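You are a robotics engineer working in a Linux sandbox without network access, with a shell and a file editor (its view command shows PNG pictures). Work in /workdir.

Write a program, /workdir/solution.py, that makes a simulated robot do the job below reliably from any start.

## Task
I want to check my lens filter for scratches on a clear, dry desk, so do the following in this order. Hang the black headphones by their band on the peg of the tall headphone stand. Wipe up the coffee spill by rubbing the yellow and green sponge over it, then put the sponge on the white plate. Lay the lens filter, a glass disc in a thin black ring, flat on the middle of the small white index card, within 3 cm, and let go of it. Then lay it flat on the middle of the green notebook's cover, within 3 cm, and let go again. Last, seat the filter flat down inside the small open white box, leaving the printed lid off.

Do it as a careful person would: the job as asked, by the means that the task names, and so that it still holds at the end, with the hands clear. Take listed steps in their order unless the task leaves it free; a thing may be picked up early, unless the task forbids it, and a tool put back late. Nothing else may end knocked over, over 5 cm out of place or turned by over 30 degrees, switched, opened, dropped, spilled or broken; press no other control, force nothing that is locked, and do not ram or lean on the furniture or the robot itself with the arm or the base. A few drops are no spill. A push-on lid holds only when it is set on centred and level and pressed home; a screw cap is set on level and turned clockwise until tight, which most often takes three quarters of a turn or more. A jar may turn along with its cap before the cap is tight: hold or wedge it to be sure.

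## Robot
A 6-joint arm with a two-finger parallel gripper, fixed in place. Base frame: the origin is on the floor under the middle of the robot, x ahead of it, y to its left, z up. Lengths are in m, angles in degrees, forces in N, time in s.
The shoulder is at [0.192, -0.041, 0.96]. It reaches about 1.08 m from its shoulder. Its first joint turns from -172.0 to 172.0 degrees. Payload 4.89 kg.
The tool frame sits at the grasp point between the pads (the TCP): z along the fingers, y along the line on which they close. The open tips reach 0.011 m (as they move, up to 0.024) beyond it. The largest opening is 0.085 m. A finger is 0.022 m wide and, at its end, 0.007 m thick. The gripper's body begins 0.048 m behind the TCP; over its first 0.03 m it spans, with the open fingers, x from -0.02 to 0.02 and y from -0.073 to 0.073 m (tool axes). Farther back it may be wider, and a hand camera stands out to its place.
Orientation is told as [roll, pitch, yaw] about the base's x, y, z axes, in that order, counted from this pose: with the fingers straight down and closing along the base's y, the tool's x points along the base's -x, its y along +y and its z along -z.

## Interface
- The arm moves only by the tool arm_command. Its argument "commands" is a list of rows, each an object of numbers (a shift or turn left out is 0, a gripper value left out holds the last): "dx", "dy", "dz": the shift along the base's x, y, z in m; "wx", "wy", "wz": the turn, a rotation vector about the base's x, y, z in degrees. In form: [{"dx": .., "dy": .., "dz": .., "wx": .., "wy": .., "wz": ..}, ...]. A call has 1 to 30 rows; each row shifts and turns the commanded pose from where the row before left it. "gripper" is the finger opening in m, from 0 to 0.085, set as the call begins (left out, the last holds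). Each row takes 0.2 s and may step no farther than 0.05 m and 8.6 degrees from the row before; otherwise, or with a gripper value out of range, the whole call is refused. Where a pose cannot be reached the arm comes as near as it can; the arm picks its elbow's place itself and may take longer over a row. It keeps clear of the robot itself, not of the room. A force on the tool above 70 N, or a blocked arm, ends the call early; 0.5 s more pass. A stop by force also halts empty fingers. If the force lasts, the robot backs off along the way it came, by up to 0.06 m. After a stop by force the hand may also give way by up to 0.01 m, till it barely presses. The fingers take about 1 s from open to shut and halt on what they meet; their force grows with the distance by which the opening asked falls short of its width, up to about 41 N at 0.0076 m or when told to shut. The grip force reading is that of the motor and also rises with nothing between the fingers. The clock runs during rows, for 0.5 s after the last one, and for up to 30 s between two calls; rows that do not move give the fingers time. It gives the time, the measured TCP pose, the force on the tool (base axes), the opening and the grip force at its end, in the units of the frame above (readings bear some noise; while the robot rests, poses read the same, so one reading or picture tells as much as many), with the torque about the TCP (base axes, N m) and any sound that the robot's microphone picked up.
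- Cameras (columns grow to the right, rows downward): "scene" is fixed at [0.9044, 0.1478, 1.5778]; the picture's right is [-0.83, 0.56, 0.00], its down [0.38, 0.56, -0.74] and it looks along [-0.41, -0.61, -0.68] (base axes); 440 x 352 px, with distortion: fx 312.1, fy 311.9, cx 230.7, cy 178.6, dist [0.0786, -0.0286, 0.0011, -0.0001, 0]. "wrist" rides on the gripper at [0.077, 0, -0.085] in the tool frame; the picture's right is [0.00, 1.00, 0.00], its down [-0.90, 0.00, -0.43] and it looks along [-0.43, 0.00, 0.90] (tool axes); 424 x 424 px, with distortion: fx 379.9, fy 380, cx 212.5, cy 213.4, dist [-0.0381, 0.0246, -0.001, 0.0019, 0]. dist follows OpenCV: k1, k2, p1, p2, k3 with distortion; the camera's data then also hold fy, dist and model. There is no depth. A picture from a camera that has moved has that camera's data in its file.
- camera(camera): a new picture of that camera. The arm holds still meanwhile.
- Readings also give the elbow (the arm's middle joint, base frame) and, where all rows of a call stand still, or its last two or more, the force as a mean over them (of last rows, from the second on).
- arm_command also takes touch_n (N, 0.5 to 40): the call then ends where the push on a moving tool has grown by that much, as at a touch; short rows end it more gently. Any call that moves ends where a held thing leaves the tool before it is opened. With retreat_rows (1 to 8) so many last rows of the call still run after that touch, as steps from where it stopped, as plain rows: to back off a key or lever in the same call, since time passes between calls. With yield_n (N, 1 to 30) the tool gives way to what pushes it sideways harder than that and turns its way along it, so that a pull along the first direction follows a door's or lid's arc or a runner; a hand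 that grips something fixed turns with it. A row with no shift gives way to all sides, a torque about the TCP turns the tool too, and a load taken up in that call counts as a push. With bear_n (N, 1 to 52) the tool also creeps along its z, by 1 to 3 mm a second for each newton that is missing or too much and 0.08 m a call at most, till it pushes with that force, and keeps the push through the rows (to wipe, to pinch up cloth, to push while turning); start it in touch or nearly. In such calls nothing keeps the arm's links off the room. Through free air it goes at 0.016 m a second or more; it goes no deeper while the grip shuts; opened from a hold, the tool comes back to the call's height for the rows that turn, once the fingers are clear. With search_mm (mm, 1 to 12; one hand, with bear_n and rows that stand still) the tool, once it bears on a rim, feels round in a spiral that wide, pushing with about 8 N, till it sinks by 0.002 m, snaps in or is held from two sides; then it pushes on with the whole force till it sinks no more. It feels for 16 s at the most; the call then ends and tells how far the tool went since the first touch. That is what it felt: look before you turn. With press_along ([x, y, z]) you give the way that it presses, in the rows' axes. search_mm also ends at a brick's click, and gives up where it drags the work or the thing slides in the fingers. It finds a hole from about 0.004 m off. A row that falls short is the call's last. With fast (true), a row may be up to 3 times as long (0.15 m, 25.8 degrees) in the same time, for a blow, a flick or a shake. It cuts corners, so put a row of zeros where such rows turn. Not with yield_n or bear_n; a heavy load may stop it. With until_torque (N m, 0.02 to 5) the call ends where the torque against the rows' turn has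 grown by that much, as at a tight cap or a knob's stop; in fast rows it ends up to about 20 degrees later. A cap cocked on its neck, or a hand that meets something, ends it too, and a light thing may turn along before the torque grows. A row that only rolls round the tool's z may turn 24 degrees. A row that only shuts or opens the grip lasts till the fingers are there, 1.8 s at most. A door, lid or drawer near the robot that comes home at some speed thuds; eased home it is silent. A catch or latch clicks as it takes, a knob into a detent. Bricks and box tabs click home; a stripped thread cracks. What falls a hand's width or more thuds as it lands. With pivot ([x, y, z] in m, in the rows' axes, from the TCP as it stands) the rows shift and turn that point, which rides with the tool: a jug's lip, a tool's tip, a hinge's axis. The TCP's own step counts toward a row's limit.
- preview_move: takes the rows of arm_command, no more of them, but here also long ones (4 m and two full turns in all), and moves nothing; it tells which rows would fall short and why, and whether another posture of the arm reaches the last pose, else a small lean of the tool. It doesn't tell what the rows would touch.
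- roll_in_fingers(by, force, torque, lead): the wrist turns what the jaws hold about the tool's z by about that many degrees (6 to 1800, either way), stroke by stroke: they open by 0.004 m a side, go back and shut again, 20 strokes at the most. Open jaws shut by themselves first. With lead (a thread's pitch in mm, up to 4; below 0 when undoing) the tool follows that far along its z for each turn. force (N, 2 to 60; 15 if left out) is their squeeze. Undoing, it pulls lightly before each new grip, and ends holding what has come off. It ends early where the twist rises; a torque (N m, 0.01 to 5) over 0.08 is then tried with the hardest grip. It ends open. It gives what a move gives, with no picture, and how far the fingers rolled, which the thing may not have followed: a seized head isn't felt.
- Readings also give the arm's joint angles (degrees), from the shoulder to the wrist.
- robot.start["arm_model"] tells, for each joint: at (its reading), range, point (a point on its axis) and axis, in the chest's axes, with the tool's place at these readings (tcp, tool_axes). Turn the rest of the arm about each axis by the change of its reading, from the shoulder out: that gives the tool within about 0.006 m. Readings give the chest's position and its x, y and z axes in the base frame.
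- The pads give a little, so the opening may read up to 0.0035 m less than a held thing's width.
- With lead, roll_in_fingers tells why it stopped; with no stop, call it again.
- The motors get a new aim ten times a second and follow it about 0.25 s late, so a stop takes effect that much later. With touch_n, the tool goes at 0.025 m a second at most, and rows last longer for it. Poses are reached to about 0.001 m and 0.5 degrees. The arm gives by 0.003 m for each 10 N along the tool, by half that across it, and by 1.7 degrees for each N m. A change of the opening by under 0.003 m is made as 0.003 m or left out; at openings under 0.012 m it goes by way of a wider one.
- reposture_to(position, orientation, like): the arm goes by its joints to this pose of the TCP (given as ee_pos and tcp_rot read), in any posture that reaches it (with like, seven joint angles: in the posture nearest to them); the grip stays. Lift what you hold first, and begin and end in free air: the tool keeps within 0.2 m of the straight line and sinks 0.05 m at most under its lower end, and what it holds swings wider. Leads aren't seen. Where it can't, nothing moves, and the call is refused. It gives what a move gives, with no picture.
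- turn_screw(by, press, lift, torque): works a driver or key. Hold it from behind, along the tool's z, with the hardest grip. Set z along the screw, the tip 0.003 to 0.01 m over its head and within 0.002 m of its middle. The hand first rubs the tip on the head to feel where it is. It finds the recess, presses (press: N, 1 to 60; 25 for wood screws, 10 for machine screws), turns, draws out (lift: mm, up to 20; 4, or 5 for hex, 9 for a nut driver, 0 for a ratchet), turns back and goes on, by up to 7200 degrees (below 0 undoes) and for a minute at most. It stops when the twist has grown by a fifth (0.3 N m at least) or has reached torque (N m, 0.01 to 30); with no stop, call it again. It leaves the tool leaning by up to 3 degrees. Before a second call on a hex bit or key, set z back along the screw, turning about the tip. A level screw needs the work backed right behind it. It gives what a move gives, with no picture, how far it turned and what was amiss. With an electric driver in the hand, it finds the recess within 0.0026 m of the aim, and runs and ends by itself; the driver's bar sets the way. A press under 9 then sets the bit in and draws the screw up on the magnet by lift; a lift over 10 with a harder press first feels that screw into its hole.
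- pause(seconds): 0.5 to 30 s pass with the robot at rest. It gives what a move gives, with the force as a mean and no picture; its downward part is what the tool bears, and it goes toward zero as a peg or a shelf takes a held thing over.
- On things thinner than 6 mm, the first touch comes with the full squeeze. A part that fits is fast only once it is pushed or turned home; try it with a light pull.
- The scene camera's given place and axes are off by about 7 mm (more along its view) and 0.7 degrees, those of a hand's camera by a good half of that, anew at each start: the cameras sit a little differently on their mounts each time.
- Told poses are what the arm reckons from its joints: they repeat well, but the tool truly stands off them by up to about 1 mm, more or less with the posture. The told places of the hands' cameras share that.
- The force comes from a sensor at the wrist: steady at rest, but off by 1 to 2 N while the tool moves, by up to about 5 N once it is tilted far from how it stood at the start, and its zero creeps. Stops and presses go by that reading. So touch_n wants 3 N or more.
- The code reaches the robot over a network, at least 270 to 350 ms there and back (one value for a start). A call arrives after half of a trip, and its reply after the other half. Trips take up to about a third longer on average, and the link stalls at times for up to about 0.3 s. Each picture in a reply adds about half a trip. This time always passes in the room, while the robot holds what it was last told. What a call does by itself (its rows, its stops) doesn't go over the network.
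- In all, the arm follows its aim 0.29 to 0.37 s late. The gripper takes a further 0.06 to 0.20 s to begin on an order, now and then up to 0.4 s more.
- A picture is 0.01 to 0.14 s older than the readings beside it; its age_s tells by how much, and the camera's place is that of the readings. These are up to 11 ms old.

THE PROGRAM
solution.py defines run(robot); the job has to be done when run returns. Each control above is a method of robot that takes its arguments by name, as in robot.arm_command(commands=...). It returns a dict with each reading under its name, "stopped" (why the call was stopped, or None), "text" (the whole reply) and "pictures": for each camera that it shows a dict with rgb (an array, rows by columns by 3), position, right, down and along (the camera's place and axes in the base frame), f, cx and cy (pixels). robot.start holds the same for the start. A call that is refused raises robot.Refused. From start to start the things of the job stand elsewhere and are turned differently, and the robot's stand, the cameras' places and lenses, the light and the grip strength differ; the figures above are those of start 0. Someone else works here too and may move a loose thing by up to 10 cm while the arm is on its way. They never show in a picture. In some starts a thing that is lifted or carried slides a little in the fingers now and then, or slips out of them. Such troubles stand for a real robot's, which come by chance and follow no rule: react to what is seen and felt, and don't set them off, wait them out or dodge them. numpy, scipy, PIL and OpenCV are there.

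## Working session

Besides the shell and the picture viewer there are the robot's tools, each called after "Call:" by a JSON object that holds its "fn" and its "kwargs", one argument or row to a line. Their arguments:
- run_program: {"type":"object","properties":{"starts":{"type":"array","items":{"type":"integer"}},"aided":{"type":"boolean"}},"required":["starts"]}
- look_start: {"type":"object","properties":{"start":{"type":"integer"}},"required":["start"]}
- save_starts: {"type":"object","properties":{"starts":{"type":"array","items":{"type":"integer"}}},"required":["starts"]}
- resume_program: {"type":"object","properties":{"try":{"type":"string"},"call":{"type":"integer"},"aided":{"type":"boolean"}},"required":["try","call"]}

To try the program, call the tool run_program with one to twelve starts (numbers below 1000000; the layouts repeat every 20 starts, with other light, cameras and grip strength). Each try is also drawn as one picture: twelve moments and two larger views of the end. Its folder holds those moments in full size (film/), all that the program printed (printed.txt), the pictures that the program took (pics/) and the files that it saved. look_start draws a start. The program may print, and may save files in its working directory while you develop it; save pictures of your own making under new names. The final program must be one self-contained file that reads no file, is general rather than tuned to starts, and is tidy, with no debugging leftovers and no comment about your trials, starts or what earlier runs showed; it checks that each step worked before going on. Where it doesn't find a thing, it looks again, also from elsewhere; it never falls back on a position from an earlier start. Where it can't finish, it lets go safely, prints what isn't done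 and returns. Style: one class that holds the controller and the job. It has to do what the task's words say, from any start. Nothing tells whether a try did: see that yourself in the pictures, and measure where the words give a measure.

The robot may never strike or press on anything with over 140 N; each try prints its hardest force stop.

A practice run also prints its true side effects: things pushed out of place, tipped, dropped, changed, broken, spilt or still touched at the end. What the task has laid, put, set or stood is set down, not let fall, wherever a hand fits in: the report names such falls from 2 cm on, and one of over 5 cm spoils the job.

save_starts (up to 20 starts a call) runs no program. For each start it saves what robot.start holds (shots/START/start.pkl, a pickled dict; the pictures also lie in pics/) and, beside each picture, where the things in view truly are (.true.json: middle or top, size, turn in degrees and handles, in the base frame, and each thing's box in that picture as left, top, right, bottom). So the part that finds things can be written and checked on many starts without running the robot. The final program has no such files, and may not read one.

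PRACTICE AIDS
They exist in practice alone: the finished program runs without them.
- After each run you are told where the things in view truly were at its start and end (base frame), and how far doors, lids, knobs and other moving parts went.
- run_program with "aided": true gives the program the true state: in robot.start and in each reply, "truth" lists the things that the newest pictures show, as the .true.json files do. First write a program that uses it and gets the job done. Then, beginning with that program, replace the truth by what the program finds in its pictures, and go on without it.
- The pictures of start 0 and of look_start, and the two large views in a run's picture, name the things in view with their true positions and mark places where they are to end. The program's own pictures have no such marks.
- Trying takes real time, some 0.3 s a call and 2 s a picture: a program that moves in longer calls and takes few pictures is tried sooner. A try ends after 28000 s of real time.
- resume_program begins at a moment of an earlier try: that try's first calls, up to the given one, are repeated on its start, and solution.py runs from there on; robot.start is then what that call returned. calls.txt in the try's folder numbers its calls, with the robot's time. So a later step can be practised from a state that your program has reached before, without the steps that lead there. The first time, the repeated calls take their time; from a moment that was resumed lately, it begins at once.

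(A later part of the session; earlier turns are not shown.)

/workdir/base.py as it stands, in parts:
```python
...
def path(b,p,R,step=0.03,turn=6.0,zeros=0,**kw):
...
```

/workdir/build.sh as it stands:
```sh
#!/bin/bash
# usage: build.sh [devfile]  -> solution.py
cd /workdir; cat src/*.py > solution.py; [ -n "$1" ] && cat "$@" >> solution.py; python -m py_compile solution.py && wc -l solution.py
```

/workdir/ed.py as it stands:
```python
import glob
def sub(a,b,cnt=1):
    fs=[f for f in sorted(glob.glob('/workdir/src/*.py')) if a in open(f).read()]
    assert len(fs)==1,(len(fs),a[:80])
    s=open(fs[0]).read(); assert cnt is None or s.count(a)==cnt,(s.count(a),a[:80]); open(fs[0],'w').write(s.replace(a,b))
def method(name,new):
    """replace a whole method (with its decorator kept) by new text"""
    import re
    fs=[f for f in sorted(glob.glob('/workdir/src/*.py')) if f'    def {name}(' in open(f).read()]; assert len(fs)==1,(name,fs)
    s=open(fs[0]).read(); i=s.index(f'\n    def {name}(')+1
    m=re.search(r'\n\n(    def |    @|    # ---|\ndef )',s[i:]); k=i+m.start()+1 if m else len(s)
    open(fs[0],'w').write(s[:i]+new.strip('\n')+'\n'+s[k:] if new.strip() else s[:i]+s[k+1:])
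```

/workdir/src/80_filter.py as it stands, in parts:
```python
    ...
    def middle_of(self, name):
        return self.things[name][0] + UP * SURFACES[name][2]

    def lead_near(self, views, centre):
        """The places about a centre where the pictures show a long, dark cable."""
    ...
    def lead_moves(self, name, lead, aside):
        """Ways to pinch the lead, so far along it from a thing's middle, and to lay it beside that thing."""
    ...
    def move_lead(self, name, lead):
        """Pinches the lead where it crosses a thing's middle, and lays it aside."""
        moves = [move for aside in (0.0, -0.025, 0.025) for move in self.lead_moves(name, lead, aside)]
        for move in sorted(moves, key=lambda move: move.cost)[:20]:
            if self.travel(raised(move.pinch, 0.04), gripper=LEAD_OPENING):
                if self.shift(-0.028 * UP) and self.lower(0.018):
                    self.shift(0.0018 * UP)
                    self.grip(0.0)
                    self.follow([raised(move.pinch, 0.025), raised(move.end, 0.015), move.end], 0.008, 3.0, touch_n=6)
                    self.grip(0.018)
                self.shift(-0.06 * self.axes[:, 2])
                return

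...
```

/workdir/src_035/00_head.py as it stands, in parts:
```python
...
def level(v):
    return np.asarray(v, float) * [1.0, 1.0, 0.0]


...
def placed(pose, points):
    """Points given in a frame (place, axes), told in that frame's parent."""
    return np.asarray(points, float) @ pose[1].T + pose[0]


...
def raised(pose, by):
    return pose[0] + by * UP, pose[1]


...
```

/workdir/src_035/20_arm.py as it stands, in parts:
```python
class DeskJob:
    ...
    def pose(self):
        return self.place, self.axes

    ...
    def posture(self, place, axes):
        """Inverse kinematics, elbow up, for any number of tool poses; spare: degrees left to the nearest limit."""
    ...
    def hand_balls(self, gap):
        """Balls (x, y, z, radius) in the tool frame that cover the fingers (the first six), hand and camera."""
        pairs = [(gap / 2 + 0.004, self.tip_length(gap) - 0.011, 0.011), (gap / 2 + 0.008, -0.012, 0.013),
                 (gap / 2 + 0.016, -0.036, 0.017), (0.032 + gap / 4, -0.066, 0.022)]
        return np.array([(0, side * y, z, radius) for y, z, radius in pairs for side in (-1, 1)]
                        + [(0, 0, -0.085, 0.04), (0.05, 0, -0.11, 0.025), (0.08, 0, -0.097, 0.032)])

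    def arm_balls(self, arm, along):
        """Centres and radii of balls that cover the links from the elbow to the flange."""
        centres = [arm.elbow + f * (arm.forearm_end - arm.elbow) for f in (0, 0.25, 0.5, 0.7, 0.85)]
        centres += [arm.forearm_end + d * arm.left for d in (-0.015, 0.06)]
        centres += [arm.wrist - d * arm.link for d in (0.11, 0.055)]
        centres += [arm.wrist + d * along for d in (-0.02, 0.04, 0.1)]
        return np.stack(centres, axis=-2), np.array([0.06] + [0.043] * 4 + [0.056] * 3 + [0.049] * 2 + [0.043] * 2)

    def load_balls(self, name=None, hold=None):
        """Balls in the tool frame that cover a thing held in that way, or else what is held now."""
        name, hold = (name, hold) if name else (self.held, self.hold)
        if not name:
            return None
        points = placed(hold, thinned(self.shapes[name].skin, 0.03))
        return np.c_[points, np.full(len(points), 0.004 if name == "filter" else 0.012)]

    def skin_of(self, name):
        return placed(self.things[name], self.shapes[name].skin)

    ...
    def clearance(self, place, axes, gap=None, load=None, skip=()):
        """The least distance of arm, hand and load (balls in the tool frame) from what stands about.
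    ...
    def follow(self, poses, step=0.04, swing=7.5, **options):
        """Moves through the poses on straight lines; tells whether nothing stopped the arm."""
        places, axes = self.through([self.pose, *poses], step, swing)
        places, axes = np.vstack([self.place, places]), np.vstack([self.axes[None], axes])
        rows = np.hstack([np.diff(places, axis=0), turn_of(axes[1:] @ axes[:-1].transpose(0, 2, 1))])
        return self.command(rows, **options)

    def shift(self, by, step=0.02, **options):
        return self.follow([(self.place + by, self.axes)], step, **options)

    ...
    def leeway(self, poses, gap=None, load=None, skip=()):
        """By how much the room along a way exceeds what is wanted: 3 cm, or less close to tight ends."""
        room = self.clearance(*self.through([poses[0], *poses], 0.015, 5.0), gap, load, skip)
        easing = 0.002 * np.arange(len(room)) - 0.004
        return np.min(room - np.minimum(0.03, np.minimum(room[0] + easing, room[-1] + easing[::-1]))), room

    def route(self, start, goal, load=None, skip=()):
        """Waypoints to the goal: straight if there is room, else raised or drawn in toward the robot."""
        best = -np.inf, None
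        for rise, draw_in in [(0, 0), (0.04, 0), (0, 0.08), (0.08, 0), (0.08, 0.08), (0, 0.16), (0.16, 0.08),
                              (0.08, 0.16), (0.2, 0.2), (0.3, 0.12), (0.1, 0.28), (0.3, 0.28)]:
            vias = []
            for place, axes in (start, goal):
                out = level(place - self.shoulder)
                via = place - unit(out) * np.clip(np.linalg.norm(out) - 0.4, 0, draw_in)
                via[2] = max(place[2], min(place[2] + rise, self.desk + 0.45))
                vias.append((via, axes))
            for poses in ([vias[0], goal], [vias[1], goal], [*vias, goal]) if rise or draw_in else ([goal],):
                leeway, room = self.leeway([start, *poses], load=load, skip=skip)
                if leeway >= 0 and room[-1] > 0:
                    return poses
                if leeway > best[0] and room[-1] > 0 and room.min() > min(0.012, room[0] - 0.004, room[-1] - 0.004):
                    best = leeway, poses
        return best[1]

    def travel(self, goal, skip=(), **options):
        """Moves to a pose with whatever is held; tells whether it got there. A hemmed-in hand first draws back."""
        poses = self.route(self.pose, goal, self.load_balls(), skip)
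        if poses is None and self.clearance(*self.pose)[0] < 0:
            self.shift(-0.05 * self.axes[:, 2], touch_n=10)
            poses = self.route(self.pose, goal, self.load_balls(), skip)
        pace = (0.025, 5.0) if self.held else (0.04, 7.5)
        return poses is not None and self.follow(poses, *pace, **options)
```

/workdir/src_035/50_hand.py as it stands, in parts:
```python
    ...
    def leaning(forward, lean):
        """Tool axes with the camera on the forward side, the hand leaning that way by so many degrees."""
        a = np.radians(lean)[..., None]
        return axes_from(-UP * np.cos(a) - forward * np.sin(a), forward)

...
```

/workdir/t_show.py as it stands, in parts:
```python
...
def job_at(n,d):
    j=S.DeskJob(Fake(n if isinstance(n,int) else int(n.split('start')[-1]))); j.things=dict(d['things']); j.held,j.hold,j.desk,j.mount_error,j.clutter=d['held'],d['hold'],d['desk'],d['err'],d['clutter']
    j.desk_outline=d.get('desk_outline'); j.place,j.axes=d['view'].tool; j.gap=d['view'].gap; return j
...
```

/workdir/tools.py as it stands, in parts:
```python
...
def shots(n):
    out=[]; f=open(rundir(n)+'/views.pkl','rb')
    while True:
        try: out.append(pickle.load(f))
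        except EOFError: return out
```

```bash
cd /workdir && sed -n 112,141p runs/035_start411/log.txt | cut -c1-190; python t_show.py -p 035_start411:30,33,38,41 ; cat t_show.py | head -30; cat tools.py | head -60
```

```text
PIC 29 look_at<find<put_sponge_on_plate<work<run
  notice plate 0.0014 [ 0.7384 -0.3363  0.761 ] 2  
  search sponge (0.94, 1.0, array([ 0.741, -0.337,  0.766]))
  notice sponge 0.0023 [ 0.7409 -0.3374  0.7662] 120  
287.2 travel<look_at<find<free_place_on 17  p [ 0.316  -0.612   0.9544] F [0.4, 0.3, -0.1] gap 0.0805 0.0 q [-86  27  83 102  71  65]  
PIC 30 look_at<find<free_place_on<move_filter<<lambda>
  notice card 0.0017 [ 0.3543 -0.5941  0.761 ] 46  
292.0 travel<look_at<find<free_place_on 1  p [ 0.3165 -0.6125  0.9543] F [0.3, 0.2, 0.1] gap 0.0805 0.0 q [-85  27  84 103  71  66]  
PIC 31 look_at<find<free_place_on<move_filter<<lambda>
  notice card 0.0003 [ 0.3544 -0.5938  0.761 ] 46  
296.9 travel<look_at<find<free_place_on 1  p [ 0.3165 -0.6127  0.9546] F [0.5, 0.5, 0.1] gap 0.0805 0.1 q [-86  27  83 102  70  66]  
PIC 32 look_at<find<free_place_on<move_filter<<lambda>
  notice card 0.0002 [ 0.3544 -0.594   0.761 ] 46  
301.8 travel<look_at<find<free_place_on 1  p [ 0.3161 -0.6137  0.9545] F [0.9, 0.6, 0.2] gap 0.0805 0.1 q [-86  27  83 102  70  66]  
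PIC 33 look_at<find<free_place_on<move_filter<<lambda>
  notice card 0.0003 [ 0.3542 -0.594   0.761 ] 46  
304.9 travel<look_at<find<find_filter 8  p [ 0.0167 -0.6498  0.9348] F [1.0, 0.5, -0.3] gap 0.0805 0.1 q [-107   35   71   87   85   13]  
PIC 34 look_at<find<find_filter<move_filter<<lambda>
307.6 travel<look_at<find<find_filter 6  p [ 0.1215 -0.6022  0.9188] F [-1.1, 0.8, -0.2] gap 0.0805 0.0 q [-87  25  95 116 115  23]  
PIC 35 look_at<find<find_filter<move_filter<<lambda>
  notice filter 0.0009 [ 0.0398 -0.6152  0.761 ] -1  
310.1 travel<line_up<take_filter<move_filter<<lambda> 5 {'gripper': 0.085} p [ 0.0402 -0.6152  0.8849] F [0.6, -0.3, 0.3] gap 0.0851 0.0 q [-104   24   99  123   89   20]  
PIC 36 line_up<take_filter<move_filter<<lambda><work<run
  notice filter 0.0004 [ 0.0397 -0.6154  0.761 ] -1  
312.7 grip<take_filter<move_filter<<lambda><work<run 4 {'gripper': 0.075} p [ 0.0404 -0.6153  0.885 ] F [0.5, 0.2, 0.2] gap 0.0752 0.1 q [-104   24   99  123   90   20]  
314.2 reach_filter<take_filter<move_filter<<lambda><work 2  p [ 0.0397 -0.6153  0.8298] F [0.2, 0.5, 0.6] gap 0.0752 0.1 q [-104   29  102  131   90   21]  
316.9 reach_filter<take_filter<move_filter<<lambda><work 5 {'touch_n': 5} p [ 0.0395 -0.6156  0.7878] F [0.8, 0.1, 0.7] gap 0.0752 0.0 q [-104   33  103  137   90   21]  
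319.0 lower<reach_filter<take_filter<move_filter 6 {'touch_n': 3.0} p [ 0.0395 -0.6154  0.7748] F [0.2, -0.1, 0.8] gap 0.0752 0.4 q [-104   34  104  138   90   21] STOP stopped in row 6: the
320.2 reach_filter<take_filter<move_filter<<lambda> 1  p [ 0.0398 -0.6154  0.7798] F [0.9, -0.2, -0.9] gap 0.0752 0.1 q [-104   34  104  138   90   21]  
PIC 37 close_on<take_filter<move_filter<<lambda><work<run
import sys; from tools import *; import solution as S
from fake import Fake
def job_at(n,d):
    j=S.DeskJob(Fake(n if isinstance(n,int) else int(n.split('start')[-1]))); j.things=dict(d['things']); j.held,j.hold,j.desk,j.mount_error,j.clutter=d['held'],d['hold'],d['desk'],d['err'],d['clutter']
    j.desk_outline=d.get('desk_outline'); j.place,j.axes=d['view'].tool; j.gap=d['view'].gap; return j
def overlay(j,v,names=None):
    im=v.rgb.copy()
    for name,pose in j.things.items():
        if name==j.held: pose=S.compose(v.tool,j.hold)
        if names and name not in names: continue
        P,_=j.outline(v,[S.placed(pose,p) for p in S.SHAPES[name].parts])
        for x in j.project(v,P)[::2]: cv2.circle(im,(int(round(x[0])),int(round(x[1]))),1,(255,0,255),-1)
    return im
if __name__=='__main__':
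    ims=[];L=[]; plain='-p' in sys.argv; A=[a for a in sys.argv[1:] if a[0]!='-']
    for a in A:
        n,idx=a.split(':'); n=int(n) if n.isdigit() else '/workdir/runs/'+n; D=shots(n)
        for i in idx.split(','):
            for k in (range(int(i.split('..')[0]),int(i.split('..')[1])+1) if '..' in i else [int(i)]):
                d=D[k]; j=job_at(n,d); ims.append(d['view'].rgb if plain else overlay(j,d['view'])); L.append(f'{str(n)[-4:]}:{k%len(D)}')
    cols=4 if len(ims)<=12 else 5
    save('tmp/a.png',mosaic(ims,cols,0.8 if cols==4 else 0.64,L))
import pickle, json, numpy as np, cv2
def load(s):
    st=pickle.load(open(f'/workdir/shots/{s}/start.pkl','rb'))
    tr=json.load(open(f'/workdir/shots/{s}/pics/000_scene.true.json'))['things']
    return st,{t['name']:t for t in tr}
def save(p,rgb): cv2.imwrite(p,np.ascontiguousarray(rgb[...,::-1]))
def mosaic(ims,n,scale=1.0,labels=None):
    out=[]
    for i,im in enumerate(ims):
        im=cv2.resize(im,None,fx=scale,fy=scale,interpolation=cv2.INTER_CUBIC if scale>1 else cv2.INTER_AREA)
        im=np.ascontiguousarray(im)
        if labels is not None: cv2.putText(im,str(labels[i]),(4,18),0,0.6,(255,255,0),2)
        out.append(im)
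    H=max(i.shape[0] for i in out);W=max(i.shape[1] for i in out)
    m=np.zeros((H*((len(out)+n-1)//n),W*n,3),np.uint8)
    for i,im in enumerate(out):
        m[H*(i//n):H*(i//n)+im.shape[0],W*(i%n):W*(i%n)+im.shape[1]]=im
    return m
from scipy.spatial.transform import Rotation as Rot
def rz(a): return Rot.from_euler('z',a,degrees=True).as_matrix()
def Kd(p): return np.array([[p['f'],0,p['cx']],[0,p.get('fy',p['f']),p['cy']],[0,0,1.]]),np.array(p['dist'],float)
def camR(p): return np.array([p['right'],p['down'],p['along']],float)
def rays(p,uv):
    K,d=Kd(p); n=cv2.undistortPoints(np.array(uv,float).reshape(-1,1,2),K,d).reshape(-1,2)
    r=np.c_[n,np.ones(len(n))]@camR(p); return r/np.linalg.norm(r,axis=1)[:,None]
def proj(p,X):
    X=np.asarray(X,float); c=(X-np.array(p['position']))@camR(p).T; K,d=Kd(p)
    z=np.maximum(c[...,2],1e-3); x=np.clip(c[...,0]/z,-1.3,1.3); y=np.clip(c[...,1]/z,-1.3,1.3); r2=x*x+y*y
    k=1+d[0]*r2+d[1]*r2*r2+d[4]*r2**3
    return np.stack([K[0,0]*(x*k+2*d[2]*x*y+d[3]*(r2+2*x*x))+K[0,2],K[1,1]*(y*k+d[2]*(r2+2*y*y)+2*d[3]*x*y)+K[1,2]],-1)
def tri(obs):
    A=np.zeros((3,3));b=np.zeros(3)
    for o,r in obs:
        M=np.eye(3)-np.outer(r,r);A+=M;b+=M@o
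    X=np.linalg.solve(A,b); return X,[float(np.round(np.linalg.norm(np.cross(X-o,r)),4)) for o,r in obs]
def deskframe(s):
    S=load(s%20)[1]['headphone stand']; return np.r_[S.get('top',S.get('centre'))[:2],0],rz(S['yaw'])
def todesk(p,s):
    o,D=deskframe(s); q=dict(p); q['position']=D.T@(np.array(p['position'])-o)
    for k in('right','down','along'): q[k]=D.T@np.array(p[k])
    return q
def ortho(p,x0,x1,y0,y1,z,res):
    xs=np.arange(x0,x1,res);ys=np.arange(y1,y0,-res);X,Y=np.meshgrid(xs,ys)
    uv=proj(p,np.stack([X,Y,np.full_like(X,z)],-1)).astype(np.float32)
    return cv2.remap(p['rgb'],uv[...,0],uv[...,1],cv2.INTER_CUBIC)
import glob
def survey(n):
    f=sorted(glob.glob(f'/workdir/runs/*_start{n}/survey.pkl'))[-1]
    return pickle.load(open(f,'rb'))
def rundir(n): return sorted(glob.glob(f'/workdir/runs/*_start{n}'),key=lambda d:int(d.split('/')[-1].split('_')[0]))[-1] if isinstance(n,int) else n
def shots(n):
    out=[]; f=open(rundir(n)+'/views.pkl','rb')
    while True:
        try: out.append(pickle.load(f))
        except EOFError: return out
```

View /workdir/tmp/a.png

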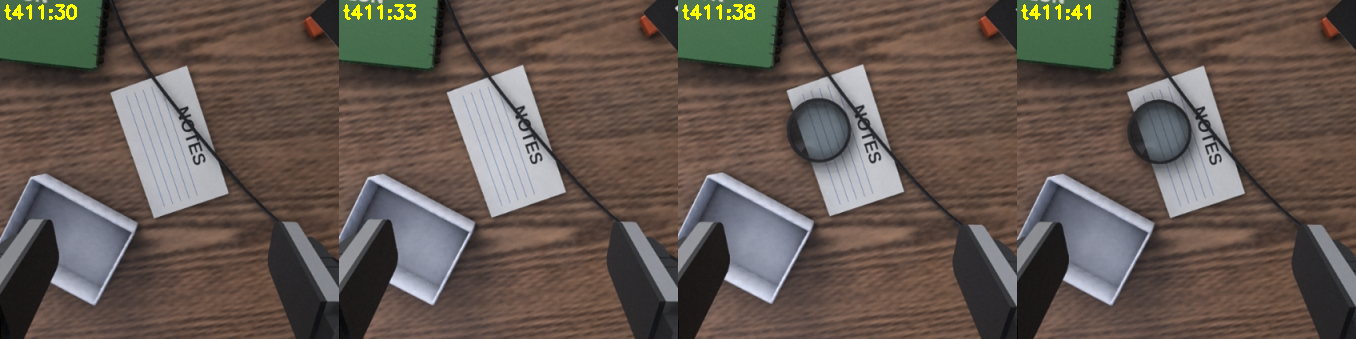

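```bash
cd /workdir && cat fake.py | head -50; cat > tmp/t_lead.py <<'EOF'
import sys; sys.path.insert(0,'/workdir')
from t_show import *
n='/workdir/runs/035_start411'; D=shots(n); d=D[30]; j=job_at(n,d); v=d['view']
j.things=dict(D[31]['things'])
lead=j.lead_near([v],j.middle_of('card')); print(len(lead), np.linalg.norm(lead-j.middle_of('card'),axis=1).min())
print({k:np.round(p[0],3) for k,p in j.things.items()})
for aside in (0,-.025,.025):
    m=j.lead_moves('card',lead,aside); print(aside,len(m))
    for mv in sorted(m,key=lambda m:m.cost)[:4]:
        r=j.route(j.pose,S.raised(mv.pinch,.04)); print('  ',round(mv.cost,2),np.round(mv.pinch[0],3),np.round(mv.end[0],3),r is not None, j.clearance(*S.raised(mv.pinch,.04)), j.clearance(*S.raised(mv.pinch,.04),gap=S.LEAD_OPENING))
EOF
python tmp/t_lead.py
```

```text
import numpy as np
from tools import *
R0=np.diag([-1.,1,-1])
class Fake:
    """kinematic stand-in for the robot, for checking paths offline"""
    class Refused(Exception): pass
    def __init__(s,n):
        s.start=load(n%20)[0]; s.p=np.array(s.start['ee_pos']); s.R=Rot.from_euler('xyz',s.start['tcp_rot'],degrees=True).as_matrix()@R0; s.gap=0.085; s.t=0; s.trace=[]
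    def reply(s): return dict(stopped=None,time=s.t,ee_pos=list(s.p),tcp_rot=list(Rot.from_matrix(s.R@R0.T).as_euler('xyz',degrees=True)),finger_gap=s.gap,contact_force=[0,0,0],gripper_force=0,pictures=s.start['pictures'],text='')
    def arm_command(s,commands,gripper=None,**k):
        assert len(commands)<=30
        if gripper is not None: s.gap=gripper
        for c in commands:
            d=np.array([c.get(k,0) for k in('dx','dy','dz')]);w=np.array([c.get(k,0) for k in('wx','wy','wz')])
            assert np.linalg.norm(d)<=0.05 and np.linalg.norm(w)<=8.6,(d,w)
            s.p=s.p+d; s.R=Rot.from_rotvec(w,degrees=True).as_matrix()@s.R; s.t+=0.2; s.trace.append((s.p,s.R))
        s.t+=1; return s.reply()
    def camera(s,camera): return s.reply()
def room():
    x=np.linspace(0.217,1.03,60); y=np.polyval(np.polyfit([0.217,0.606,1.03],[-0.044,0.068,0.06],2),x)
    mon=np.array([[a,b,z] for a,b in zip(x,y) for z in np.linspace(0.9,1.265,25)])
    mic=np.array([0.717,-0.54,1.157])+np.linspace(0,1,10)[:,None]*[0.15,0.1,0.03]
    stand=np.vstack([np.c_[np.zeros(20),np.full(20,0.044),np.linspace(0.76,1.03,20)],np.c_[np.zeros(10),np.linspace(-0.04,0.05,10),np.full(10,1.025)]])
    return dict(mon=(mon,0.0),mic=(mic,0.035),stand=(stand,0.015))
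def margins(j,trace,n):
    o,D=deskframe(n); P=np.array([t[0] for t in trace]);R=np.array([t[1] for t in trace]); out={}; keep=j.clutter
    for k,(pts,r) in room().items():
        j.obstacle_points=lambda skip=(),pts=pts:pts@D.T+o; d=j.desk; j.desk=0; out[k]=round(float(j.clearance(P,R).min()-r),3); j.desk=d
    del j.obstacle_points
    return out
664 0.017088007490635077
{'notebook': array([ 0.456, -0.396,  0.761]), 'plate': array([ 0.738, -0.336,  0.761]), 'card': array([ 0.354, -0.594,  0.761]), 'box': array([ 0.232, -0.549,  0.761]), 'sponge': array([ 0.741, -0.337,  0.766]), 'stand': array([ 0.635, -0.507,  0.76 ]), 'headphones': array([ 0.64 , -0.515,  0.964]), 'filter': array([ 0.039, -0.615,  0.761])}
0 0
-0.025 0
0.025 30
   0.39 [ 0.365 -0.633  0.786] [ 0.395 -0.646  0.798] False [-0.00456256] [0.00795013]
   0.69 [ 0.365 -0.633  0.786] [ 0.395 -0.646  0.798] False [-0.00456256] [0.00795013]
   0.69 [ 0.365 -0.633  0.786] [ 0.381 -0.64   0.798] False [-0.00456256] [0.00795013]
   0.77 [ 0.365 -0.633  0.786] [ 0.389 -0.64   0.799] False [-0.00456256] [0.00795013]
```

```bash
cd /workdir && cat >> tmp/t_lead.py <<'EOF'
def why(j,pose,gap,skip=()):
    place,axes=pose[0][None],pose[1][None]
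    arm=j.posture(place,axes); c,r=j.arm_balls(arm,axes[...,2]); b=j.hand_balls(gap)
    c=np.vstack([c[0],S.placed(pose,b[:,:3])]); r=np.r_[r,b[:,3]]
    out=[]
    for nm,P in [('clutter',j.clutter)]+[(n,j.skin_of(n)) for n in j.things if n not in skip]:
        d=np.linalg.norm(c[:,None]-P[None],axis=-1)-r[:,None]; i,k=np.unravel_index(d.argmin(),d.shape); out.append((round(d.min(),3),nm,i,np.round(P[k],3)))
    return sorted(out,key=lambda t:t[0])[:2], 'spare',arm.spare
mid=j.middle_of('card'); spot=lead[np.linalg.norm(lead-mid,axis=1).argmin()]
near=lead[np.linalg.norm(lead-spot,axis=1)<.022]; along=np.linalg.svd(S.level(near-near.mean(0)),full_matrices=False)[2][0]
for f in(1,-1):
    ax=j.leaning(along*f,np.array(0.)); p=(spot+S.UP*0.024,ax)
    for rise in(0,.04): print(f,rise,why(j,S.raised(p,rise),S.LEAD_OPENING,['card','notebook']))
c=j.clutter; k=np.linalg.norm(S.level(c-mid),axis=1)<.2; print(np.round(c[k&(c[:,2]<.9)],3)[:60])
import matplotlib; matplotlib.use('Agg')
EOF
python tmp/t_lead.py 2>&1 | tail -75
```

```text
664 0.017088007490635077
{'notebook': array([ 0.456, -0.396,  0.761]), 'plate': array([ 0.738, -0.336,  0.761]), 'card': array([ 0.354, -0.594,  0.761]), 'box': array([ 0.232, -0.549,  0.761]), 'sponge': array([ 0.741, -0.337,  0.766]), 'stand': array([ 0.635, -0.507,  0.76 ]), 'headphones': array([ 0.64 , -0.515,  0.964]), 'filter': array([ 0.039, -0.615,  0.761])}
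0 0
-0.025 0
0.025 30
   0.39 [ 0.365 -0.633  0.786] [ 0.395 -0.646  0.798] False [-0.00456256] [0.00795013]
   0.69 [ 0.365 -0.633  0.786] [ 0.395 -0.646  0.798] False [-0.00456256] [0.00795013]
   0.69 [ 0.365 -0.633  0.786] [ 0.381 -0.64   0.798] False [-0.00456256] [0.00795013]
   0.77 [ 0.365 -0.633  0.786] [ 0.389 -0.64   0.799] False [-0.00456256] [0.00795013]
1 0 ([(np.float64(0.021), 'clutter', np.int64(9), array([ 0.432, -0.628,  1.055])), (np.float64(0.06), 'box', np.int64(16), array([ 0.271, -0.58 ,  0.792]))], 'spare', array([34.92934513]))
1 0.04 ([(np.float64(0.009), 'clutter', np.int64(19), array([ 0.432, -0.628,  0.895])), (np.float64(0.073), 'box', np.int64(12), array([ 0.271, -0.593,  0.789]))], 'spare', array([34.92934513]))
-1 0 ([(np.float64(0.021), 'clutter', np.int64(9), array([ 0.432, -0.628,  1.055])), (np.float64(0.06), 'box', np.int64(17), array([ 0.271, -0.58 ,  0.792]))], 'spare', array([30.9526876]))
-1 0.04 ([(np.float64(0.009), 'clutter', np.int64(18), array([ 0.432, -0.628,  0.895])), (np.float64(0.073), 'box', np.int64(13), array([ 0.271, -0.593,  0.789]))], 'spare', array([30.9526876]))
[[ 0.363 -0.779  0.895]
 [ 0.37  -0.789  0.895]
 [ 0.374 -0.782  0.895]
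 [ 0.379 -0.784  0.895]
 [ 0.384 -0.771  0.895]
 [ 0.388 -0.759  0.895]
 [ 0.392 -0.769  0.895]
 [ 0.392 -0.755  0.895]
 [ 0.393 -0.748  0.895]
 [ 0.398 -0.736  0.895]
 [ 0.4   -0.72   0.895]
 [ 0.401 -0.706  0.895]
 [ 0.404 -0.745  0.895]
 [ 0.405 -0.735  0.895]
 [ 0.402 -0.723  0.895]
 [ 0.408 -0.714  0.895]
 [ 0.414 -0.701  0.895]
 [ 0.416 -0.703  0.895]
 [ 0.414 -0.699  0.895]
 [ 0.419 -0.689  0.895]
 [ 0.422 -0.676  0.895]
 [ 0.426 -0.696  0.895]
 [ 0.427 -0.69   0.895]
 [ 0.427 -0.672  0.895]
 [ 0.43  -0.664  0.895]
 [ 0.43  -0.654  0.895]
 [ 0.434 -0.64   0.895]
 [ 0.432 -0.628  0.895]
 [ 0.438 -0.67   0.895]
 [ 0.44  -0.66   0.895]
 [ 0.441 -0.651  0.895]
 [ 0.438 -0.639  0.895]
 [ 0.442 -0.624  0.895]]
Traceback (most recent call last):
  File "/workdir/tmp/t_lead.py", line 25, in <module>
    import matplotlib; matplotlib.use('Agg')
    ^^^^^^^^^^^^^^^^^
ModuleNotFoundError: No module named 'matplotlib'
```

```bash
cd /workdir && cat > tmp/e2.py <<'EOF'
import sys; sys.path.insert(0,'/workdir')
from ed import *
sub('    def route(self, start, goal, load=None, skip=()):','    def route(self, start, goal, gap=None, load=None, skip=()):')
sub('leeway, room = self.leeway([start, *poses], load=load, skip=skip)','leeway, room = self.leeway([start, *poses], gap, load, skip)')
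method('travel','''
    def travel(self, goal, skip=(), **options):
        """Moves to a pose with whatever is held; tells whether it got there. A hemmed-in hand first draws back."""
        gap = options.get("gripper", self.gap)
        poses = self.route(self.pose, goal, gap, self.load_balls(), skip)
        if poses is None and self.clearance(*self.pose, gap)[0] < 0:
            self.shift(-0.05 * self.axes[:, 2], touch_n=10)
            poses = self.route(self.pose, goal, gap, self.load_balls(), skip)
        pace = (0.025, 5.0) if self.held else (0.04, 7.5)
        return poses is not None and self.follow(poses, *pace, **options)
''')
sub('moves = [move for aside in (0.0, -0.025, 0.025) for move in self.lead_moves(name, lead, aside)]','moves = [move for aside in np.linspace(-0.05, 0.05, 5) for move in self.lead_moves(name, lead, aside)]')
EOF
python tmp/e2.py; grep -n "self.route(" src/*.py; tail -3 src/20_arm.py; ./build.sh; cat > tmp/t_lead2.py <<'EOF'
import sys; sys.path.insert(0,'/workdir')
from t_show import *
n='/workdir/runs/035_start411'; D=shots(n); d=D[30]; j=job_at(n,d); v=d['view']
j.things=dict(D[31]['things'])
lead=j.lead_near([v],j.middle_of('card'))
ms=[(a,m) for a in np.linspace(-.05,.05,5) for m in j.lead_moves('card',lead,a)]
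for a,mv in sorted(ms,key=lambda m:m[1].cost)[:8]:
    r=j.route(j.pose,S.raised(mv.pinch,.04),S.LEAD_OPENING); print(a,round(mv.cost,2),np.round(mv.pinch[0],3),np.round(mv.end[0],3),r is not None, j.clearance(*S.raised(mv.pinch,.04),gap=S.LEAD_OPENING))
EOF
python tmp/t_lead2.py
```

```text
src/20_arm.py:205:        poses = self.route(self.pose, goal, gap, self.load_balls(), skip)
src/20_arm.py:208:            poses = self.route(self.pose, goal, gap, self.load_balls(), skip)
            poses = self.route(self.pose, goal, gap, self.load_balls(), skip)
        pace = (0.025, 5.0) if self.held else (0.04, 7.5)
        return poses is not None and self.follow(poses, *pace, **options)
1734 solution.py
-0.05 -0.08 [ 0.396 -0.564  0.786] [ 0.453 -0.591  0.798] True [0.02326829]
-0.05 -0.07 [ 0.396 -0.564  0.786] [ 0.444 -0.587  0.799] True [0.02326829]
-0.05 -0.01 [ 0.396 -0.564  0.786] [ 0.439 -0.584  0.798] True [0.02326829]
-0.05 0.02 [ 0.396 -0.564  0.786] [ 0.426 -0.578  0.798] True [0.02326829]
-0.05 0.05 [ 0.396 -0.564  0.786] [ 0.417 -0.574  0.799] True [0.02326829]
-0.05 0.05 [ 0.396 -0.564  0.786] [ 0.431 -0.58   0.799] True [0.02326829]
-0.05 0.1 [ 0.396 -0.564  0.786] [ 0.456 -0.586  0.798] True [0.02326829]
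-0.05 0.22 [ 0.396 -0.564  0.786] [ 0.442 -0.58   0.798] True [0.02326829]
```

```bash
cd /workdir && ./build.sh dev.py
```

```text
1786 solution.py
```

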